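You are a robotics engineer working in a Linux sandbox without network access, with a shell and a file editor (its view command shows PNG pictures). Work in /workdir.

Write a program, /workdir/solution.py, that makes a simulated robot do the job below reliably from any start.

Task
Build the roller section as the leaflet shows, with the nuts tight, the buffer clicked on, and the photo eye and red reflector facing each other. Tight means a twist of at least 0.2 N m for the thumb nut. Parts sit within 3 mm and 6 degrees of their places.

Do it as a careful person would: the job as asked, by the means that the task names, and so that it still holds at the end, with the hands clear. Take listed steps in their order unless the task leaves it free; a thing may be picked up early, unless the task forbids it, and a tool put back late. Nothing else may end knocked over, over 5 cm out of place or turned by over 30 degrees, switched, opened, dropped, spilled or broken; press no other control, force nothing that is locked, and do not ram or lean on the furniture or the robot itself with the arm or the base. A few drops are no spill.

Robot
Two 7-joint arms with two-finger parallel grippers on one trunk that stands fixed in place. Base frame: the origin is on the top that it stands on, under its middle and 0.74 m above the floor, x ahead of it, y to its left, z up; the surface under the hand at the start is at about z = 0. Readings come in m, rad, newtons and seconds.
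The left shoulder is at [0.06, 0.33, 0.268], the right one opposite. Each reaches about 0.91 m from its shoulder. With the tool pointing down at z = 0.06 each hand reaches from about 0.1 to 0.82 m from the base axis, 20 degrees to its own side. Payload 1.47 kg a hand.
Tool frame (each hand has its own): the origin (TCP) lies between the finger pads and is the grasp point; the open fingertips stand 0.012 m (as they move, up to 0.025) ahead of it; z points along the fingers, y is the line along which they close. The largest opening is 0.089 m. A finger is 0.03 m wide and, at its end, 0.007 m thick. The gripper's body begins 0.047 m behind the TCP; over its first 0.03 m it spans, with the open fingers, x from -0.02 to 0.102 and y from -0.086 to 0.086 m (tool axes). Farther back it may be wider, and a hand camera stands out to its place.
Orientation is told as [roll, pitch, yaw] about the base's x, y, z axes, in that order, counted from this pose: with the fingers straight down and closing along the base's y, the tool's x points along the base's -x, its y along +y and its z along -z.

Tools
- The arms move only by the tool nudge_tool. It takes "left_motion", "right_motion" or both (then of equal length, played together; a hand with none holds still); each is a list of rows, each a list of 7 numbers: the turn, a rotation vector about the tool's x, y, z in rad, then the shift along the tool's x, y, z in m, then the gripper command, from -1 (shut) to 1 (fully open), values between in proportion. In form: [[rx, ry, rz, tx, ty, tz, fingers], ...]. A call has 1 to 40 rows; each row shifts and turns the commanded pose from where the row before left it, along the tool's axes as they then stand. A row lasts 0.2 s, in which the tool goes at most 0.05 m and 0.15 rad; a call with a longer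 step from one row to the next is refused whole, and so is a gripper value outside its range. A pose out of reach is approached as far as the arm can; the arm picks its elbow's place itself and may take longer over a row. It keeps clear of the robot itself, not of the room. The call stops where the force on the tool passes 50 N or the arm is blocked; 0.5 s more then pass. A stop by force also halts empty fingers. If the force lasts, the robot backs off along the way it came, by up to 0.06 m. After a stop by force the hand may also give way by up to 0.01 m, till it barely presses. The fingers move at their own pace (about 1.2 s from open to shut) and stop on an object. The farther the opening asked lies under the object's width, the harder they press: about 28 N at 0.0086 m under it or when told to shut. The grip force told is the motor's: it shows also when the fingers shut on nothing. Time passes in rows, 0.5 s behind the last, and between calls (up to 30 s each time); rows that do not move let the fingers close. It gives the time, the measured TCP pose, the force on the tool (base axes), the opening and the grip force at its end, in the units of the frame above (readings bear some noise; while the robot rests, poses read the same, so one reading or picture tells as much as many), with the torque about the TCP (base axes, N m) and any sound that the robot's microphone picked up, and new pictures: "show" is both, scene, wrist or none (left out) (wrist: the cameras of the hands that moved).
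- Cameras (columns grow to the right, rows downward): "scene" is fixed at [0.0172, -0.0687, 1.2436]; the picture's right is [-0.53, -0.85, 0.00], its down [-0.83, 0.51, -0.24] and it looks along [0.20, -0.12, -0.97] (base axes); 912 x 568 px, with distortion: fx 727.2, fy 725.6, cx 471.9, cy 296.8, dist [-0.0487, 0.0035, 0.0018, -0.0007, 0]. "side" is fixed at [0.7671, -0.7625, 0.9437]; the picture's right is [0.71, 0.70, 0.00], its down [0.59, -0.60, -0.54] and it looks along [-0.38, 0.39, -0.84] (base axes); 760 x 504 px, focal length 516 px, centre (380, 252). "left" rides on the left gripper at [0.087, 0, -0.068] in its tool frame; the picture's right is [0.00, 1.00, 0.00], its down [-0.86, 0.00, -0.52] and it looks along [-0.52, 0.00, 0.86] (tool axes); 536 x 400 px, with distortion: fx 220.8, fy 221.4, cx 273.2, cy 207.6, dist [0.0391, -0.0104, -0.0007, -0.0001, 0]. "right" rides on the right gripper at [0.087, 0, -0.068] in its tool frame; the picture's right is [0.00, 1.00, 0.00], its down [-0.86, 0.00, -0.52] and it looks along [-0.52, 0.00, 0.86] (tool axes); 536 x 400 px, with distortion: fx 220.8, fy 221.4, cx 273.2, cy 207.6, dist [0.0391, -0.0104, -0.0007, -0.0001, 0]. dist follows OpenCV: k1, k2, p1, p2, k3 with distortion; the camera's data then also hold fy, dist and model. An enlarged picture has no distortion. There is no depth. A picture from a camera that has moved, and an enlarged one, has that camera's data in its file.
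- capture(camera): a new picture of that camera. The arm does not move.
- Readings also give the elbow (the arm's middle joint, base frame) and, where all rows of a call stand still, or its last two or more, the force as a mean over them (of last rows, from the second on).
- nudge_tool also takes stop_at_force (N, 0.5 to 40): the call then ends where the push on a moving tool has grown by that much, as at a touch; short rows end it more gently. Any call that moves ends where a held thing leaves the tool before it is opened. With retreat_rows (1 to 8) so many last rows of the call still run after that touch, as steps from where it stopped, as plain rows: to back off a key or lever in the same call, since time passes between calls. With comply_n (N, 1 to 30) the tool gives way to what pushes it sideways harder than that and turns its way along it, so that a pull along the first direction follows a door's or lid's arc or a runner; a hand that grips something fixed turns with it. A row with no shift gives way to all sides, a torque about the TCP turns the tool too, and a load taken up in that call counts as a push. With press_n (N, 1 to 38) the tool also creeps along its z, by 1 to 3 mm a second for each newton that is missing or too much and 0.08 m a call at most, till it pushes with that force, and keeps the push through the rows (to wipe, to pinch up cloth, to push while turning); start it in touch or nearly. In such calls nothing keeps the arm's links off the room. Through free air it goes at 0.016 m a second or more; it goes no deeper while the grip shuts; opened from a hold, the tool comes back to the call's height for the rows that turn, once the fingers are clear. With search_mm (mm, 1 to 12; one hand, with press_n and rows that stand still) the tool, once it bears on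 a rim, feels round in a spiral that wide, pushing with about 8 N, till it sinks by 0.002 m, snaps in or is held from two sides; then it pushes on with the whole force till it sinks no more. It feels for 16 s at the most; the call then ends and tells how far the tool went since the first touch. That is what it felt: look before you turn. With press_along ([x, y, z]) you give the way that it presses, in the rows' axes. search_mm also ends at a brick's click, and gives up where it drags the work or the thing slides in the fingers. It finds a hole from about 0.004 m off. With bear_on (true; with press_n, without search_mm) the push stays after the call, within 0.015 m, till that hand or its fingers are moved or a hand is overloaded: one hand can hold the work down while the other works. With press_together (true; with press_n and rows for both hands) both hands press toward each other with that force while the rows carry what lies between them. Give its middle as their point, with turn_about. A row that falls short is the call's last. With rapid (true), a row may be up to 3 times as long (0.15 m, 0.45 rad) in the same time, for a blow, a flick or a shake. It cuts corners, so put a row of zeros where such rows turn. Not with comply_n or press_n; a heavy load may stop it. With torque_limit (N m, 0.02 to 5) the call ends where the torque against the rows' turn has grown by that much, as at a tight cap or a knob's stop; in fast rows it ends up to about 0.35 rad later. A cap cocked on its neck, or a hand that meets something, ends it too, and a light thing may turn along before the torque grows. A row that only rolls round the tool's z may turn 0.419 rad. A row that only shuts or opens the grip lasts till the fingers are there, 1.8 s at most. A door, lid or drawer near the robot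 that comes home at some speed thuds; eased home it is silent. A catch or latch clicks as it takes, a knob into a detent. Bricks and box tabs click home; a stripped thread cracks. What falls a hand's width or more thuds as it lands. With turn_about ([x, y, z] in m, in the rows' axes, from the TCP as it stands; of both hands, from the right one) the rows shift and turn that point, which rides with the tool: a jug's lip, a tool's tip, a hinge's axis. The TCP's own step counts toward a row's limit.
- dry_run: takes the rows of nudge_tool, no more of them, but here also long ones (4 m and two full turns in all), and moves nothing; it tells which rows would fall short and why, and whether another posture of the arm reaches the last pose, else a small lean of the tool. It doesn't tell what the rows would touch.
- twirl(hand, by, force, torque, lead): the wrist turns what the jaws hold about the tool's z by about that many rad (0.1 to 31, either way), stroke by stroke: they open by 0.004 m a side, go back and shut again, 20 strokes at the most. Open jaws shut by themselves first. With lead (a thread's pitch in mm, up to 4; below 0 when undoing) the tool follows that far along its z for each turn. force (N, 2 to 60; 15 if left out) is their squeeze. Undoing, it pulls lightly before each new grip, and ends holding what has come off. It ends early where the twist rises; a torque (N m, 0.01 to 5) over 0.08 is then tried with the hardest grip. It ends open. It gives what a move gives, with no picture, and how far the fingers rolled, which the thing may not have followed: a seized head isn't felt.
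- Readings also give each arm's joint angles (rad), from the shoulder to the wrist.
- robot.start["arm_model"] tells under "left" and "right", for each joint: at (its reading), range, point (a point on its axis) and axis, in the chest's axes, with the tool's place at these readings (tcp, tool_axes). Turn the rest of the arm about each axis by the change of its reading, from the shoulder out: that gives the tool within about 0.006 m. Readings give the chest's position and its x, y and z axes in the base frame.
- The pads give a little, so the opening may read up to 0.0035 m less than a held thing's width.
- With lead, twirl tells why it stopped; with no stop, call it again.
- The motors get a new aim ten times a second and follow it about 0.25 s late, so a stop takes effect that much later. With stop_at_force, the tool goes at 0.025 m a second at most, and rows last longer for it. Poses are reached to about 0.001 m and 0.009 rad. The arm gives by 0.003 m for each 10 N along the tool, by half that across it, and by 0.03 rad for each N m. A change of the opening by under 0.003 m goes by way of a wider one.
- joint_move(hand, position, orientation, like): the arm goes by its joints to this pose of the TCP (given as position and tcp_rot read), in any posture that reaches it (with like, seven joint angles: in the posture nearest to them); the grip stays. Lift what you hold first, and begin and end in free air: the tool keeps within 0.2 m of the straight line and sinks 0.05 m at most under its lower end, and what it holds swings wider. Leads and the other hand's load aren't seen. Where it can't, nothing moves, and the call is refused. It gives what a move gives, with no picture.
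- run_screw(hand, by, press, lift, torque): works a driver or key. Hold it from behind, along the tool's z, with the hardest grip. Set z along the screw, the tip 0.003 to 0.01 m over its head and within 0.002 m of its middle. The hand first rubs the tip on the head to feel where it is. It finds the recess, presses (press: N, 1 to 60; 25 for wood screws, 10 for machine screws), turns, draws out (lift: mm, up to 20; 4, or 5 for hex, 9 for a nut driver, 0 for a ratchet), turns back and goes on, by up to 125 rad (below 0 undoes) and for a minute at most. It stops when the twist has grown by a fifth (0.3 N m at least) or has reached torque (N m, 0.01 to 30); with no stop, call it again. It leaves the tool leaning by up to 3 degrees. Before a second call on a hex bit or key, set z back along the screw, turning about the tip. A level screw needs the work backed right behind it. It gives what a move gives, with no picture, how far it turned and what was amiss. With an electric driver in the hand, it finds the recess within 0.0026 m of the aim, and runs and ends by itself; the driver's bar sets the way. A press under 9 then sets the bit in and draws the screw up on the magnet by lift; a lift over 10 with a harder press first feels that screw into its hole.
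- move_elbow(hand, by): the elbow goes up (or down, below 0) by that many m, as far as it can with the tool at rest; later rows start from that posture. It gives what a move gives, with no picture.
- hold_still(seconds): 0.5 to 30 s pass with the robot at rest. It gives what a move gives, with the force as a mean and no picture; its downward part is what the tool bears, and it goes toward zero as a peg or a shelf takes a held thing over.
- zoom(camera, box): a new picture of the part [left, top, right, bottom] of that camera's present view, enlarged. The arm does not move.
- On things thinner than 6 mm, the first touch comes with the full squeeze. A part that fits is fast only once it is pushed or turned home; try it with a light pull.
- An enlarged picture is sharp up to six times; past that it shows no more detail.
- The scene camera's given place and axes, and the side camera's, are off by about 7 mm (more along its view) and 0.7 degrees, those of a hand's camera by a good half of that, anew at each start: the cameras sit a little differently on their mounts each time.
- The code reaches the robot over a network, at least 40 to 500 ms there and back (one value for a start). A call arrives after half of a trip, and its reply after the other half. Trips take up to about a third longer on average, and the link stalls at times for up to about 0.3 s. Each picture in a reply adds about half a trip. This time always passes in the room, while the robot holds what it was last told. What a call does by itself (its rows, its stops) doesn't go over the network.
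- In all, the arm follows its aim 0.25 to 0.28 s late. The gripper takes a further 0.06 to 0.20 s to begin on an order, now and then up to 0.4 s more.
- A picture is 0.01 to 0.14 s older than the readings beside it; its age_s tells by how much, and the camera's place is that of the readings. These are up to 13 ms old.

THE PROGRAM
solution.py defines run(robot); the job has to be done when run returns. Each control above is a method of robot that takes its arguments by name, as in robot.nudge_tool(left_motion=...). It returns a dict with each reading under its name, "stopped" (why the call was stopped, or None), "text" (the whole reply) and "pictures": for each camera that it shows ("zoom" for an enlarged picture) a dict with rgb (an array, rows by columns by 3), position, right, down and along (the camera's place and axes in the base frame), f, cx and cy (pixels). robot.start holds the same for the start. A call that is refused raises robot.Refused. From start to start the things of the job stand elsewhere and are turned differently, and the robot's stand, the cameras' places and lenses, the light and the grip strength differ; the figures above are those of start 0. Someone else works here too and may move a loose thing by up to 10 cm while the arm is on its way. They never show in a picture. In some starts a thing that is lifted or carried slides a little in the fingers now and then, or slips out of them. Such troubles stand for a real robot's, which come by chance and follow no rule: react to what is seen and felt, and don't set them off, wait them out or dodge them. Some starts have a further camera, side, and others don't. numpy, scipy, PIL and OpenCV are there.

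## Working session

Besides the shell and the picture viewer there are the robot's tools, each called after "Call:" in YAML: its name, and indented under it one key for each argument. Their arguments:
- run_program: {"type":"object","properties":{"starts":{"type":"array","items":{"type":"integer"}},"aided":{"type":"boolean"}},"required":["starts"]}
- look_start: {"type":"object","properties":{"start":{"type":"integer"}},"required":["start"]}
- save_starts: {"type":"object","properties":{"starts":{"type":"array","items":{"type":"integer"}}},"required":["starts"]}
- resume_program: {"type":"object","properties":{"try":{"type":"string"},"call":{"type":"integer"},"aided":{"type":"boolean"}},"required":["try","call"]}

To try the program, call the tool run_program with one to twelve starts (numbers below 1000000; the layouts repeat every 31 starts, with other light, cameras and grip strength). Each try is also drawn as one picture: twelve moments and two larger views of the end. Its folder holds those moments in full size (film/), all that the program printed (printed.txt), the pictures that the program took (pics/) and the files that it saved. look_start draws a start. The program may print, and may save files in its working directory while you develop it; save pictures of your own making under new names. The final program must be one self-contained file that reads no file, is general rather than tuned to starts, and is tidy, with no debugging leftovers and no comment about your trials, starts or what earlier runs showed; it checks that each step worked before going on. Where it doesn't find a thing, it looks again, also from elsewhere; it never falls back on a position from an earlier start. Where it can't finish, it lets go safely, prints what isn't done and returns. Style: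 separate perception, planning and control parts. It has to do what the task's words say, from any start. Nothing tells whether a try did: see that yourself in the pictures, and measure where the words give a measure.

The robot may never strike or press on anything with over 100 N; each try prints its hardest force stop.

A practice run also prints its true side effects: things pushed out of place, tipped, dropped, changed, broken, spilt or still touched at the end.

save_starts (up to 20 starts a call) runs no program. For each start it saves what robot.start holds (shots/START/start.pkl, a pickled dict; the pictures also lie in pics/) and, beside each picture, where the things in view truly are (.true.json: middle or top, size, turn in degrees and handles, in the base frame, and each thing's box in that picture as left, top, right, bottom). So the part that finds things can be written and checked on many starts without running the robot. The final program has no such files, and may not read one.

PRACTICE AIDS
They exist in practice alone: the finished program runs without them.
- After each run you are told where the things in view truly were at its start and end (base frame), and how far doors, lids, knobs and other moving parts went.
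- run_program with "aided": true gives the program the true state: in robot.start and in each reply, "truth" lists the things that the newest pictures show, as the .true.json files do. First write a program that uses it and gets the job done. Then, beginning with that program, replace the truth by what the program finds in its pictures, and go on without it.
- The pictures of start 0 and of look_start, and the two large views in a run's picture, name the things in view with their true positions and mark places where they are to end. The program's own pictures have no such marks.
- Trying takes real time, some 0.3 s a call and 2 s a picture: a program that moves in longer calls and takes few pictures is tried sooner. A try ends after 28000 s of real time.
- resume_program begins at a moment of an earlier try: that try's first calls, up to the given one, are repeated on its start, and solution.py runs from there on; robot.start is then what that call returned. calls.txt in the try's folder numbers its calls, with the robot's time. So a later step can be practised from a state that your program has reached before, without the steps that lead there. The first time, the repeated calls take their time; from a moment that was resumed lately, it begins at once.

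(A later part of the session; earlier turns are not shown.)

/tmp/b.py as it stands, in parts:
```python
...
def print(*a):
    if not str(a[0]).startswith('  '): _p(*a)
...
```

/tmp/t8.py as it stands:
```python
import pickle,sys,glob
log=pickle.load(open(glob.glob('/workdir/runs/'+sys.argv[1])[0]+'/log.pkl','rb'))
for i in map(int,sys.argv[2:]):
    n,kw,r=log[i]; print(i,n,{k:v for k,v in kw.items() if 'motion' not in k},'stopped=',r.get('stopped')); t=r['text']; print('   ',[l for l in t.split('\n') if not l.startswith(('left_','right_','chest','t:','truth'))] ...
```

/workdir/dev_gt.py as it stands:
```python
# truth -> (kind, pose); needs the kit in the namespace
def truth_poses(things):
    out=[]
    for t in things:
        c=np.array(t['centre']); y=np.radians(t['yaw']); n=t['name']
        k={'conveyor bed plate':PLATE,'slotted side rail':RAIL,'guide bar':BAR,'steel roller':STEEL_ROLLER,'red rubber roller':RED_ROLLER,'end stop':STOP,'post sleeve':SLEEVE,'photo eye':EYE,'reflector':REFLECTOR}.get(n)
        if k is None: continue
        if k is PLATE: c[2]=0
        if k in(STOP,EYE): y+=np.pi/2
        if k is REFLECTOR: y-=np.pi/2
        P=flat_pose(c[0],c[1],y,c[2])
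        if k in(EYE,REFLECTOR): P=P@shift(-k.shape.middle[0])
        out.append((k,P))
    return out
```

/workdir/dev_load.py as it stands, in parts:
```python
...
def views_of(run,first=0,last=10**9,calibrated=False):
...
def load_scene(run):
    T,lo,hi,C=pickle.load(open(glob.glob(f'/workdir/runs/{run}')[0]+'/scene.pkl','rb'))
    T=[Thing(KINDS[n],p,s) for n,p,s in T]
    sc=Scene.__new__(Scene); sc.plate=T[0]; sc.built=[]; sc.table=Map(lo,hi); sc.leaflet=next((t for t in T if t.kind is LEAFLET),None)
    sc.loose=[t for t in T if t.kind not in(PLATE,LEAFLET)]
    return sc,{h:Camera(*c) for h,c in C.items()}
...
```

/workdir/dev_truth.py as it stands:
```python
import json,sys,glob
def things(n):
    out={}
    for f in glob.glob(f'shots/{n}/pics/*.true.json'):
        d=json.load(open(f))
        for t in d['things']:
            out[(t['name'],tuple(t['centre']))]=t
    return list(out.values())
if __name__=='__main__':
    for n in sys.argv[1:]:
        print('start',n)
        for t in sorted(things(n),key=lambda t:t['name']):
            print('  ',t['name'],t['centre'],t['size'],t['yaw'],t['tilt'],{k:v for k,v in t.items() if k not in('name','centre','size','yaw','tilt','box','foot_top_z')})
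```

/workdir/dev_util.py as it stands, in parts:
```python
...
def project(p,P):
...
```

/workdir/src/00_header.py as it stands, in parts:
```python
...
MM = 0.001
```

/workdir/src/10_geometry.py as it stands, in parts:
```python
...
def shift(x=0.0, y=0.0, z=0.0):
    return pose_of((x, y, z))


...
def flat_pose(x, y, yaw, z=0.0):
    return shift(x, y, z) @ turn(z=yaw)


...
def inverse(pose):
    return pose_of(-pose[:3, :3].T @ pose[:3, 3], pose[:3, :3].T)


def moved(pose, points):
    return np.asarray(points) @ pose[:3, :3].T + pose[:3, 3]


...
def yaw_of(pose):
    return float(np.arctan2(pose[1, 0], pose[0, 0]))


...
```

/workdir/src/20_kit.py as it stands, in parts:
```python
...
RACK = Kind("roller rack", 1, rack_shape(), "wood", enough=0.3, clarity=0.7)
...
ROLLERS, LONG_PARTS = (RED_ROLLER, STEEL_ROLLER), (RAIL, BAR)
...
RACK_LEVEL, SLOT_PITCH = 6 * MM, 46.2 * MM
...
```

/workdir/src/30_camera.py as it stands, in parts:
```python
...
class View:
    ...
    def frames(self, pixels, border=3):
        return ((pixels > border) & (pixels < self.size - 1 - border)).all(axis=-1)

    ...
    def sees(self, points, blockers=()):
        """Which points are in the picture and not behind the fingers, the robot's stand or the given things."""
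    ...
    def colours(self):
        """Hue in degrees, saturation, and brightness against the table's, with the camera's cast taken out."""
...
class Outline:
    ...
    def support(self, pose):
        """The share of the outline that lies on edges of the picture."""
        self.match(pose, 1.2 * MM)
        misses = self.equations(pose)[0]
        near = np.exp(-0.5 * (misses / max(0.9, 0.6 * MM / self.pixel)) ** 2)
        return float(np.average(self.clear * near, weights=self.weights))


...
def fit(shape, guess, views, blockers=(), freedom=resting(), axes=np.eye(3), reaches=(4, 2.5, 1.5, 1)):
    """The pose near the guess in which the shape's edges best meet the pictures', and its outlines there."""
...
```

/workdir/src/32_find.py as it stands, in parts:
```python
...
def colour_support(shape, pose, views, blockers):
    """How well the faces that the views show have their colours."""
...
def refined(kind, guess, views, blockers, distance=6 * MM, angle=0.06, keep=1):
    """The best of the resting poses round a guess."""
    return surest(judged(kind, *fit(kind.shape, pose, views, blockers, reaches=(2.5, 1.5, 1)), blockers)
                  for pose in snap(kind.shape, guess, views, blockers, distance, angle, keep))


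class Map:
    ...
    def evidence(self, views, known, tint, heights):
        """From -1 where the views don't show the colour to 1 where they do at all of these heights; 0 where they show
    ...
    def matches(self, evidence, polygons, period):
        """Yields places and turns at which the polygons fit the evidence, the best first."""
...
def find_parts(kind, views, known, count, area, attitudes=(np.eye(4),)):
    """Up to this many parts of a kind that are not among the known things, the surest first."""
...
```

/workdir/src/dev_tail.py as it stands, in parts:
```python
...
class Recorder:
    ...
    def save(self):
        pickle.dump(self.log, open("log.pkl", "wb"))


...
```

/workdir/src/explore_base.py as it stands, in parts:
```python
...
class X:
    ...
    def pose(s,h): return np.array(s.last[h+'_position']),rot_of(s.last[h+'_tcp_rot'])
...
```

```bash
cd /workdir; sed -n '260,300p' src/32_find.py; cat > /tmp/r1.py <<'E'
from dev_load import *
run=sys.argv[1]
sc,_=load_scene(run); cams,V=views_of(run,0,45,True)
rollers=[t for t in sc.loose if t.kind in ROLLERS]
for t in rollers: print(t.kind.name,t.pose[:3,3]*1000,round(np.degrees(yaw_of(t.pose))),round(t.score,2))
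on=[t for t in rollers if t.pose[2,3]>0.019]
mid=np.mean([t.pose[:3,3] for t in on],axis=0); others=[t for t in sc.things if t.kind is not RACK]
g=flat_pose(*mid[:2],yaw_of(on[0].pose)+np.pi/2)
for k in (-1,-0.5,0,0.5,1):
    t=refined(RACK,g@shift(k*SLOT_PITCH),V,others,8*MM,0.03); print(k,t.pose[:3,3]*1000,round(np.degrees(yaw_of(t.pose))),round(t.score,2))
best=refined(RACK,g,V,others,8*MM,0.03)
vs=sorted(V,key=lambda v:-v.frames(v.project(moved(best.pose,RACK.shape.skin))).mean())[:2]
Image.fromarray(np.hstack([v.rgb for v in vs])).save('/tmp/s.png')
t0=time.time(); print([(t.pose[:3,3]*1000,t.score) for t in find_parts(RACK,V,others,1,sc.table)],time.time()-t0)
ev=sc.table.evidence(V,others,'wood',[0.007,0.014]); 
tinted=[s.points for s in RACK.shape.solids]
print([ (np.round(p[:2,3]*1000),round(np.degrees(yaw_of(p)))) for p in itertools.islice(sc.table.matches(ev,[p[:,:2] for p in tinted],np.pi),6)])
v=vs[0]; pts=moved(best.pose,RACK.shape.face_points); pts=pts[v.sees(pts,others)]; c,r=np.round(v.project(pts)).astype(int).T; print(np.percentile(v.colours[:,r,c].astype(float),[10,50,90],axis=1))
E
./py /tmp/r1.py 022_start53
```

```text
        while seeds and len(sure) < count:
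            seed = seeds.pop(0)
            if any(overlap(Thing(kind, seed @ laid(kind, attitude)), thing) for thing in sure):
                continue
            thing = grounded(kind, seed, attitude, views, known + sure, 10 * MM, *turning)
            if thing.score > LIKELY and not any(overlap(thing, rival) for rival in rivals + sure):
                if kind in ROLLERS and not any(overlap(thing, earlier) for earlier in found):
                    seeds += [spot_under(thing.pose) @ shift(y=way * SLOT_PITCH) for way in (1, -1)]
                found.append(thing)
                sure += [thing] if thing.score > SURE else []
    return distinct(found)[:count]


def distinct(things):
    """The things without those that are only less sure guesses at another, the surest first."""
    chosen = []
    for thing in sorted(things, key=lambda thing: -thing.score):
        if not any(overlap(thing, better) for better in chosen):
            chosen.append(thing)
    return chosen


def overlap(first, second):
    """Whether two things would take up the same room."""
    if np.linalg.norm(first.pose[:3, 3] - second.pose[:3, 3]) > 2 * (first.kind.shape.radius + second.kind.shape.radius):
        return False
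    shape = first.kind.shape
    inner = moved(inverse(second.pose) @ first.pose, shape.face_points - 2.5 * MM * shape.face_normals)
    return bool((second.kind.shape.distance(inner) < 0).mean() > 0.04)


def find_plate(views):
    """The plate, found by its grey face and then, either way round, by its outline in the views that show it best."""
    area = Map(WITHIN_REACH.low, WITHIN_REACH.high, 6 * MM)
    evidence = area.evidence(views, [], "plain", [PLATE_TOP * MM])
    best = Thing(PLATE, np.eye(4), 0.0)
    for seed in itertools.islice(area.matches(evidence, [PLATE.shape.solids[0].points[:, :2]], np.pi), 8):
        for guess in (seed, seed @ turn(z=np.pi)):
            for line in outlines(PLATE.shape, guess, views, [], 2):
                if line.share > 0.3:
                    best = surest([best, refined(PLATE, guess, [line.view], [], 25 * MM, 0.1)])
red roller [370.35 102.    22.  ] 82 0.77
red roller [416.41  94.77  22.  ] 81 0.71
steel roller [231.9  122.21  22.  ] 82 0.8
steel roller [462.1   88.32  22.  ] 81 0.78
steel roller [278.19 115.48  22.  ] 82 0.77
steel roller [324.34 109.12  22.  ] 82 0.76
-1 [392.83  99.08   0.  ] 172 0.23
-0.5 [365.83 103.04   0.  ] 172 0.2
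0 [345.25 105.59   0.  ] 172 0.51
0.5 [324.76 109.91   0.  ] 171 0.17
1 [301.79 112.43   0.  ] 172 0.18
[] 1.2657122611999512
[(array([347., 106.]), 170), (array([371., 103.]), 170), (array([326., 109.]), 170), (array([ 230., -587.]), 10), (array([ 248., -584.]), 10), (array([ 332., -578.]), 3)]
[[28.12  0.32  0.3 ]
 [37.53  0.36  0.51]
 [42.59  0.49  0.71]]
```

```bash
cd /workdir; cat > /tmp/r2.py <<'E'
from dev_load import *
for run in sys.argv[1:]:
    sc,_=load_scene(run); cams,V=views_of(run,0,45,True)
    others=[t for t in sc.things if t.kind is not RACK]
    ev=sc.table.evidence(V,others,'wood',[0.007,0.014]); tinted=[s.points for s in RACK.shape.solids]
    seed=next(sc.table.matches(ev,[p[:,:2] for p in tinted],np.pi))
    on=[t for t in sc.loose if t.kind in ROLLERS and t.pose[2,3]>0.019]
    print(run,len(on),'known',[(np.round(t.pose[:2,3]*1000),round(t.score,2)) for t in sc.loose if t.kind is RACK],'seed',seed[:2,3]*1000,round(np.degrees(yaw_of(seed)),1))
    for d,a,k in ((10*MM,0.12,1),(10*MM,0.12,4),(6*MM,0.05,2)):
        t=refined(RACK,seed,V,others,d,a,k); print('   ',d,a,k,t.pose[:2,3]*1000,round(np.degrees(yaw_of(t.pose)),1),round(t.score,2))
    pose,lines=fit(RACK.shape,t.pose,V,others,reaches=(1,)); print('    shares',[round(l.share,2) for l in lines],[round(l.support(pose),2) for l in lines],'colour',round(colour_support(RACK.shape,pose,[l.view for l in lines],others),2), 'roller offs',[np.round(moved(inverse(t.pose),r.pose[:3,3])[:2]*1000).tolist() for r in on])
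E
./py /tmp/r2.py 022_start53 022_start48 022_start54 022_start60 022_start62 022_start41 022_start46 022_start43
```

```text
022_start53 6 known [] seed [347. 106.] 170.0
    0.01 0.12 1 [345.72 113.26] 163.0 0.16
    0.01 0.12 4 [342.79 107.64] 165.3 0.23
    0.006 0.05 2 [347.11 105.73] 172.0 0.49
    shares [np.float64(0.44), np.float64(0.27), np.float64(0.37)] [0.29, 0.28, 0.42] colour 0.87 roller offs [[-24.0, 0.0], [-70.0, 1.0], [116.0, -0.0], [-116.0, 1.0], [70.0, -0.0], [23.0, -0.0]]
022_start48 6 known [(array([387., 207.]), 0.42)] seed [389. 203.] 3.3
    0.01 0.12 1 [387.12 205.43] 5.3 0.55
    0.01 0.12 4 [387.12 205.43] 5.3 0.55
    0.006 0.05 2 [387.22 205.38] 5.3 0.54
    shares [np.float64(0.34), np.float64(0.25), np.float64(0.28)] [0.39, 0.34, 0.41] colour 0.85 roller offs [[71.0, -0.0], [25.0, -1.0], [-21.0, -0.0], [-68.0, 0.0], [119.0, -0.0], [-115.0, 0.0]]
022_start54 4 known [(array([407., 112.]), 0.59)] seed [410. 112.] 3.3
    0.01 0.12 1 [409.11 112.15] 4.4 0.68
    0.01 0.12 4 [409.11 112.15] 4.4 0.68
    0.006 0.05 2 [409.15 112.14] 4.7 0.7
    shares [np.float64(0.53), np.float64(0.5), np.float64(0.42)] [0.5, 0.51, 0.44] colour 0.95 roller offs [[71.0, -0.0], [118.0, -0.0], [-68.0, 0.0], [-115.0, 0.0]]
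022_start60 5 known [(array([443., 109.]), 0.52)] seed [443. 109.] 170.0
    0.01 0.12 1 [442.94 108.67] 169.5 0.51
    0.01 0.12 4 [442.94 108.67] 169.5 0.51
    0.006 0.05 2 [442.99 108.75] 169.6 0.53
    shares [np.float64(0.54), np.float64(0.47), np.float64(0.26)] [0.42, 0.31, 0.36] colour 0.92 roller offs [[-24.0, 0.0], [-70.0, 1.0], [70.0, 0.0], [117.0, 1.0], [23.0, 1.0]]
022_start62 4 known [(array([359., 100.]), 0.6)] seed [359. 100.] 0.0
    0.01 0.12 1 [359.2  100.25] 0.3 0.63
    0.01 0.12 4 [359.2  100.25] 0.3 0.63
    0.006 0.05 2 [359.2  100.25] 0.3 0.63
    shares [np.float64(0.56), np.float64(0.52), np.float64(0.45)] [0.35, 0.55, 0.39] colour 0.94 roller offs [[26.0, -0.0], [-115.0, -0.0], [-68.0, 0.0], [117.0, -1.0]]
022_start41 4 known [(array([344., 197.]), 0.58)] seed [344. 196.] 170.0
    0.01 0.12 1 [341.03 197.73] 170.1 0.54
    0.01 0.12 4 [344.19 197.31] 170.1 0.62
    0.006 0.05 2 [344.21 197.1 ] 170.3 0.62
    shares [np.float64(0.62), np.float64(0.47), np.float64(0.44)] [0.36, 0.52, 0.44] colour 0.93 roller offs [[-69.0, -0.0], [23.0, 0.0], [117.0, 0.0], [70.0, -0.0]]
022_start46 4 known [(array([374.,  97.]), 0.6)] seed [374.  97.] 3.3
    0.01 0.12 1 [374.65  97.22] 4.2 0.58
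    0.01 0.12 4 [374.65  97.22] 4.2 0.58
    0.006 0.05 2 [373.69  97.59] 3.9 0.6
    shares [np.float64(0.68), np.float64(0.53), np.float64(0.51)] [0.41, 0.44, 0.4] colour 0.94 roller offs [[70.0, 0.0], [117.0, -1.0], [-22.0, -0.0], [-69.0, -0.0]]
022_start43 4 known [(array([373., 121.]), 0.59)] seed [374. 121.] 3.3
    0.01 0.12 1 [373.83 121.18] 1.4 0.62
    0.01 0.12 4 [373.83 121.18] 1.4 0.62
    0.006 0.05 2 [373.82 121.07] 1.6 0.63
    shares [np.float64(0.56), np.float64(0.55), np.float64(0.37)] [0.42, 0.47, 0.39] colour 0.93 roller offs [[24.0, -0.0], [-117.0, 0.0], [-70.0, 0.0], [-23.0, 0.0]]
```

```bash
cd /workdir; ./tr 022_start41 612 634 | cut -c1-200; python3 /tmp/t8.py 022_start41 621 622 771 772 | cut -c1-420; ./tr 022_start41 764 772 q | cut -c1-240
```

```text
612 zoom l 
613 nudge l 4r d[0.1 1.4 55.3] g44  -> t1752 [216.9 -215.8 111.7] [0.002 -0.002 1.826] F[0.0 -0.5 0.7] T[0.01 -0.01 -0.02] o43.3
614 zoom l 
    # near post sleeve 0.92 [np.float64(1.0)] [0.2 0.2]
615 nudge l 4r d[0.7 -0.1 26.7] g44 stop_at_force=6 -> t1754 [216.4 -217.5 85.1] [0.002 -0.002 1.828] F[0.3 0.9 0.2] T[0.02 -0.01 -0.01] o43.3
616 nudge l 3r d[-0.8 -1.0 0.1] g44  -> t1756 [217.2 -217.0 85.2] [-0.007 -0.004 1.826] F[-0.3 -0.1 0.3] T[-0.01 0.02 0.02] o43.3
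617 nudge l 3r d[-0.5 -0.1 0.2] g44  -> t1757 [217.2 -216.8 85.2] [0.000 0.007 1.827] F[0.9 0.2 -0.1] T[0.05 -0.01 -0.02] o43.3
618 nudge l 3r d[-0.3 -0.0 0.2] g44  -> t1758 [217.1 -216.5 85.2] [0.002 -0.002 1.828] F[-1.1 -0.5 -1.2] T[0.02 -0.01 0.03] o43.3
619 nudge l 5r d[-0.0 -0.1 32.2] g44 stop_at_force=6 -> t1760 [218.0 -216.7 53.5] [0.002 -0.001 1.826] F[0.6 0.1 -0.8] T[-0.01 -0.02 0.02] o43.3
620 nudge l 2r d[0.0 0.0 0.0] g0  -> t1762 [218.0 -216.6 53.4] [0.002 -0.002 1.827] F[1.1 -0.4 -0.1] T[0.00 0.00 -0.01] o20.2
621 nudge l 6r d[0.7 1.1 -116.6] g0  -> t1764 [216.7 -215.1 144.5] [0.002 -0.003 1.826] F[0.0 0.6 -1.0] T[0.00 0.01 0.02] o20.2
622 nudge l 3r d[2.4 0.3 -25.5] g0  -> t1764 [216.7 -216.3 144.8] [0.002 -0.002 1.826] F[0.6 -0.2 -0.2] T[0.00 -0.03 -0.01] o20.2
    # post sleeve 2: the left arm did not get where it should (it fell short)
623 nudge l 5r d[1.3 -0.0 -25.2] g0  -> t1766 [216.8 -217.9 171.0] [-0.007 0.000 1.826] F[-0.8 0.0 -0.2] T[-0.03 -0.03 0.00] o20.2
624 nudge l 3r d[-0.2 -0.4 1.0] g0  -> t1768 [217.0 -216.8 170.9] [-0.002 0.002 1.811] F[0.2 -0.3 -0.5] T[0.01 0.00 0.01] o20.2
625 dry_r l 5r d[-262.6 -15.8 117.7] g0  every row is in reach
626 nudge l 8r d[-262.2 -22.4 0.6] g0  -> t1770 [159.6 38.4 171.3] [0.002 -0.003 1.960] F[-0.5 0.6 -0.6] T[-0.01 -0.03 -0.02] o20.2
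627 nudge l 7r d[-1.3 -1.0 58.3] g0 stop_at_force=10 -> t1773 [160.2 41.5 112.1] [0.000 0.003 1.969] F[0.1 0.0 0.1] T[0.00 0.01 -0.01] o20.2
628 nudge l 8r d[1.3 0.8 65.1] g0 stop_at_force=4 -> t1777 [161.9 39.8 53.3] [0.000 0.003 1.969] F[-0.4 -0.6 0.6] T[-0.01 0.01 -0.01] o20.2 STOP stopped in row 8 (left hand): the force on the tool cha
629 nudge l 2r d[0.0 0.0 0.0] g30  -> t1778 [161.9 39.8 53.2] [0.000 0.003 1.969] F[0.0 -0.1 -0.2] T[0.01 0.01 -0.01] o29.0
630 nudge l 7r d[-0.6 1.7 -116.8] g30  -> t1780 [160.2 40.8 171.4] [0.000 0.003 1.969] F[0.4 -0.4 0.0] T[-0.01 0.02 0.00] o29.0
631 nudge l 14r d[192.4 -358.2 -188.3] g30  -> t1784 [529.2 155.5 358.9] [0.002 0.003 2.791] F[0.1 -0.5 -0.5] T[0.00 0.01 0.00] o29.0
632 joint l position=[0.5292, 0.1555, 0.3589] orientation=[0.002, 0.003, 2.791] like=[0.17802927944819283, 0.1, 0.17802927944819283, 1.55, 0.0, 1.5, 0.0] -> t1785 [529.7 155.6 358.9] [0.007 0.004 2.79
633 nudge l 13r d[-333.4 123.5 -0.1] g30  -> t1788 [158.4 39.4 359.5] [-0.005 0.000 -2.777] F[-1.1 0.4 -0.4] T[-0.01 -0.01 0.00] o29.0
634 zoom l 
621 nudge_tool {} stopped= None
    ['left hand out of reach, approached as far as the arm can: row 4 (row 4: the arm would meet the other arm; short by 0.024 m and 0.0 rad)', "left joints allow a turn about the tool's z of: [0.698, 0.0]"] ['stopped', 'text', 't', 'left hand out of reach, approached as far as the arm can', "left joints allow a turn about the tool's z of", 'truth', 'pictures']
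622 nudge_tool {} stopped= None
    ['left hand out of reach, approached as far as the arm can: row 1 (row 1: the arm would meet the other arm; short by 0.024 m and 0.0 rad)', "left joints allow a turn about the tool's z of: [0.698, 0.0]"] ['stopped', 'text', 't', 'left hand out of reach, approached as far as the arm can', "left joints allow a turn about the tool's z of", 'truth', 'pictures']
771 zoom {'camera': 'right', 'box': [197, 135, 357, 255]} stopped= None
    ['3.32 times; it has an f, cx and cy of its own'] ['stopped', 'text', '3.32 times; it has an f, cx and cy of its own', 'truth', 'pictures']
772 nudge_tool {} stopped= None
    ['right hand out of reach, approached as far as the arm can: row 20 (row 20: joint 1 at its end (1 is at the shoulder); short by 0.008 m and 0.0 rad)', "right joints allow a turn about the tool's z of: [3.142, -3.142]"] ['stopped', 'text', 't', 'right hand out of reach, approached as far as the arm can', "right joints allow a turn about the tool's z of", 'truth', 'pictures']
764 nudge r 18r d[369.1 -69.1 0.4] g0  -> t2036 [532.3 -123.5 170.5] [-0.004 -0.001 1.578] F[0.5 -0.1 -0.3] T[0.01 0.02 -0.02] o28.1 q[-1.58 -0.65 1.78 1.92 0.70 1.17 1.49]
765 zoom r 
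    # in hand reflector 0.95 -1.3 0.1 -1.4
766 zoom r 
    # plate 0.7 [-0.4  1. ]
767 nudge r 3r d[-1.3 -1.2 45.2] g0  -> t2039 [533.7 -122.4 125.9] [-0.002 -0.002 1.573] F[0.8 -0.1 -0.1] T[0.00 -0.02 0.01] o28.1 q[-1.64 -0.71 1.87 1.95 0.78 1.09 1.46]
768 nudge r 5r d[0.1 0.0 34.6] g0 stop_at_force=8 -> t2041 [534.8 -122.6 94.3] [-0.002 -0.002 1.573] F[-0.3 -0.9 0.4] T[0.03 -0.03 0.00] o28.1 q[-1.68 -0.75 1.93 1.97 0.84 1.04 1.42] STOP stopped in row 5 (right hand): the force on the tool
    # seat reflector 0.0 0.0 aside 1.4 [ 0.5 -1.2]
769 nudge r 2r d[0.0 0.0 0.0] g44  -> t2042 [534.8 -122.7 94.3] [-0.002 -0.002 1.573] F[0.4 -0.6 0.0] T[0.00 0.00 -0.02] o44.2 q[-1.68 -0.75 1.93 1.97 0.84 1.04 1.42]
770 nudge r 6r d[0.4 0.8 -75.7] g44  -> t2044 [534.8 -122.5 170.0] [-0.002 -0.002 1.573] F[-0.2 0.2 0.4] T[0.01 -0.03 0.02] o44.2 q[-1.59 -0.67 1.78 1.90 0.72 1.19 1.49]
771 zoom r 
    # verify 0.96 [0.9 0.9 1.2] 0.2
    # reflector: done
772 nudge r 26r d[676.5 454.0 -190.6] g44  -> t2049 [261.4 -791.0 325.7] [0.000 0.002 1.644] F[0.0 0.2 -0.5] T[-0.02 0.00 -0.01] o44.2 q[-3.06 -0.45 1.60 1.64 0.45 1.49 0.01]
    # The hand could not be put away: the right arm did not get where it should (it fell short)
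    # end; done 20 t 2049 cpu 100 MB 768
```

```bash
cd /workdir; ./tr 022_start43 243 262 q | cut -c1-330; awk -F'[][ ]' '$2>=555 && $2<=735' runs/022_start43/notes.txt | grep -v "eased\|  plate" | cut -c1-190 | head -40
```

```text
243 dry_r r 21r d[-416.8 -963.6 309.1] g37  right hand would fall short: row 9, 10, 11, 12, 13, 14 (row 9: the arm would meet the other arm; sho
244 dry_r r 20r d[-435.6 -959.2 309.1] g37  right hand would fall short: row 9, 10, 11, 12, 13, 14 (row 9: the arm would meet the other arm; sho
245 dry_r r 20r d[-446.2 -954.7 309.1] g37  right hand would fall short: row 9, 10, 11, 12, 13 (row 9: the arm would meet the other arm; short b
246 dry_r r 22r d[-395.7 -971.1 309.1] g37  right hand would fall short: row 10, 11, 12, 13, 14, 15 (row 10: the arm would meet the other arm; s
247 dry_r r 22r d[-385.0 -975.4 309.1] g37  right hand would fall short: row 10, 11, 12, 13, 14, 15 (row 10: the arm would meet the other arm; s
248 dry_r r 24r d[-480.6 -497.8 250.4] g37  every row is in reach
249 nudge r 38r d[-332.6 -1449.7 116.4] g56  -> t450 [86.4 162.2 171.0] [-0.002 0.265 -1.972] F[0.5 0.0 0.2] T[-0.01 0.01 -0.02] o55.8 q[0.73 -0.01 0.81 2.30 -0.16 0.60 0.50]
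250 zoom r 
251 nudge r 4r d[3.7 -1.2 85.3] g56  -> t451 [87.6 162.7 169.7] [-0.004 0.265 -1.976] F[0.4 1.2 -0.7] T[-0.04 0.05 0.02] o55.8 q[0.72 0.00 0.82 2.30 -0.17 0.60 0.50] STOP stopped in row 2 (left hand): the arm was blocked (arm near the other arm); the commanded pose is now the measured one
    # red roller in slot 6: the right arm did not get where it should (stopped in row 2 (left hand): the arm was blocked (arm near the other arm); the commanded pose is now the measured one)
252 nudge r 2r d[0.0 0.0 0.0] g56  -> t452 [86.3 162.5 170.1] [-0.002 0.265 -1.972] F[-0.4 0.7 0.1] T[0.01 -0.01 0.00] o55.8 q[0.72 0.00 0.82 2.30 -0.17 0.60 0.50]
253 nudge r 5r d[0.1 -1.1 0.1] g56  -> t454 [85.0 162.7 170.2] [-0.002 0.265 -1.972] F[0.6 0.0 -0.5] T[0.01 0.03 -0.01] o55.8 q[0.72 0.00 0.82 2.30 -0.17 0.60 0.50]
254 nudge r 3r d[0.3 0.2 0.3] g56  -> t455 [85.6 163.5 170.1] [-0.002 0.265 -1.972] F[-0.5 -0.8 -0.2] T[0.01 -0.01 0.00] o55.8 q[0.72 0.00 0.82 2.30 -0.17 0.60 0.50]
255 dry_r r 13r d[52.5 477.0 125.9] g56  right hand would fall short: row 1, 2, 3, 4, 5, 6, 7, 8 (row 1: the arm would meet the other arm; sh
256 dry_r r 12r d[33.3 461.0 122.3] g56  right hand would fall short: row 1, 2, 3, 4, 5, 6, 7 (row 1: the arm would meet the other arm; short
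257 dry_r r 12r d[22.2 445.1 118.7] g56  right hand would fall short: row 1, 2, 3, 4, 5, 6, 7 (row 1: the arm would meet the other arm; short
258 dry_r r 13r d[63.9 493.0 129.6] g56  right hand would fall short: row 1, 2, 3, 4, 5, 6, 7, 8, 9 (row 1: the arm would meet the other arm;
259 dry_r r 13r d[75.2 509.0 133.2] g56  right hand would fall short: row 1, 2, 3, 4, 5, 6, 7, 8, 9 (row 1: the arm would meet the other arm;
260 dry_r r 16r d[-9.7 881.4 142.9] g56  every row is in reach
261 nudge r 4r d[-14.0 0.1 -3.7] g56  -> t458 [80.4 150.1 169.9] [-0.002 0.265 -1.972] F[0.1 0.0 -0.2] T[0.01 0.03 -0.01] o55.8 q[0.73 -0.06 0.82 2.35 -0.10 0.59 0.46]
262 zoom r 
[556 t=1575 cpu=61]   in hand post sleeve 0.63 -0.4 -0.4 0.6
[562 t=1586 cpu=62]   seat post sleeve 0.0 0.0 aside 1.2 [-1.1  0.2] 
[565 t=1590 cpu=62]   verify 0.96 [-0.4 -0.5  2.9] 0.0
[565 t=1590 cpu=62] post sleeve 1: done
[571 t=1607 cpu=63] a reflector is no longer where it was
[583 t=1634 cpu=76]   found reflector [(0.76, False, [221.0, -364.0, 11.0], [-0.0, 0.0, 1.0]), (0.68, False, [221.0, -363.0, 11.0], [-0.0, 0.0, 1.0])]
[590 t=1654 cpu=77] a reflector is no longer where it was
[602 t=1680 cpu=88]   found reflector [(0.75, False, [221.0, -364.0, 11.0], [-0.0, 0.0, 1.0]), (0.71, False, [221.0, -363.0, 11.0], [-0.0, -0.0, 1.0])]
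[609 t=1701 cpu=89] a reflector is no longer where it was
[621 t=1726 cpu=100]   found reflector [(0.76, False, [221.0, -364.0, 11.0], [-0.0, 0.0, 1.0]), (0.74, False, [221.0, -363.0, 11.0], [-0.0, 0.0, 1.0])]
[628 t=1746 cpu=101] a reflector is no longer where it was
[640 t=1772 cpu=111]   found reflector [(0.74, False, [221.0, -364.0, 11.0], [-0.0, 0.0, 1.0]), (0.78, False, [221.0, -363.0, 11.0], [-0.0, 0.0, 1.0])]
[647 t=1791 cpu=112] a reflector is no longer where it was
[659 t=1818 cpu=124]   found reflector [(0.78, False, [221.0, -363.0, 11.0], [-0.0, 0.0, 1.0]), (0.75, False, [221.0, -363.0, 11.0], [-0.0, 0.0, 1.0])]
[666 t=1838 cpu=125] a reflector is no longer where it was
[678 t=1864 cpu=135]   found reflector [(0.75, False, [221.0, -364.0, 11.0], [-0.0, -0.0, 1.0]), (0.73, False, [221.0, -363.0, 11.0], [-0.0, -0.0, 1.0])]
[685 t=1884 cpu=136] a reflector is no longer where it was
[697 t=1910 cpu=149]   found reflector [(0.75, False, [221.0, -364.0, 11.0], [-0.0, 0.0, 1.0]), (0.71, False, [221.0, -363.0, 11.0], [-0.0, 0.0, 1.0])]
[704 t=1931 cpu=150] a reflector is no longer where it was
[716 t=1956 cpu=161]   found reflector [(0.77, False, [220.0, -364.0, 11.0], [-0.0, 0.0, 1.0]), (0.72, False, [221.0, -363.0, 11.0], [-0.0, 0.0, 1.0])]
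[725 t=1978 cpu=162]   near post sleeve 0.94 [np.float64(1.0)] [ 0.1 -0.6]
[730 t=1988 cpu=162]  picked post sleeve right detour cost 1.7 lean 28 at [ 0.118 -0.188  0.028] width 19.9
[731 t=1990 cpu=162] post sleeve 2: the post sleeve has slipped out of the fingers
```

```bash
cd /workdir; ls; wc -l src/*.py; cat mk
```

```text
backup
dev_edit.py
dev_fallen.py
dev_fit0.py
dev_gt.py
dev_load.py
dev_names.py
dev_plan.py
dev_plate.py
dev_show.py
dev_trace.py
dev_truth.py
dev_tt.py
dev_util.py
dev_watch.sh
mk
pics
py
runs
shots
solution.py
src
start0
tr
    19 src/00_header.py
   185 src/10_geometry.py
   191 src/20_kit.py
    52 src/25_robot.py
   260 src/30_camera.py
   376 src/32_find.py
   177 src/33_askew.py
   133 src/34_scene.py
   481 src/40_plan.py
   200 src/50_arm.py
   587 src/60_build.py
   151 src/dev_tail.py
    68 src/explore2.py
    36 src/explore_base.py
  2916 total
#!/bin/sh
# ./mk            final build (diagnostic prints stripped);  ./mk "dict(...)"  development build
cd /workdir
python3 - "$1" <<'P'
import ast, glob, re, sys
text = "\n\n\n".join(open(f).read().strip("\n") for f in sorted(glob.glob("src/[0-9]*.py"))) + "\n"
if sys.argv[1]:
    text += open("src/dev_tail.py").read().replace("dict(MODE)", sys.argv[1])
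else:
    text = re.sub(r'(?m)^ *print\("  .*\n', "", text)
ast.parse(text)
open("solution.py", "w").write(text)
print(text.count("\n"), "lines")
P
```

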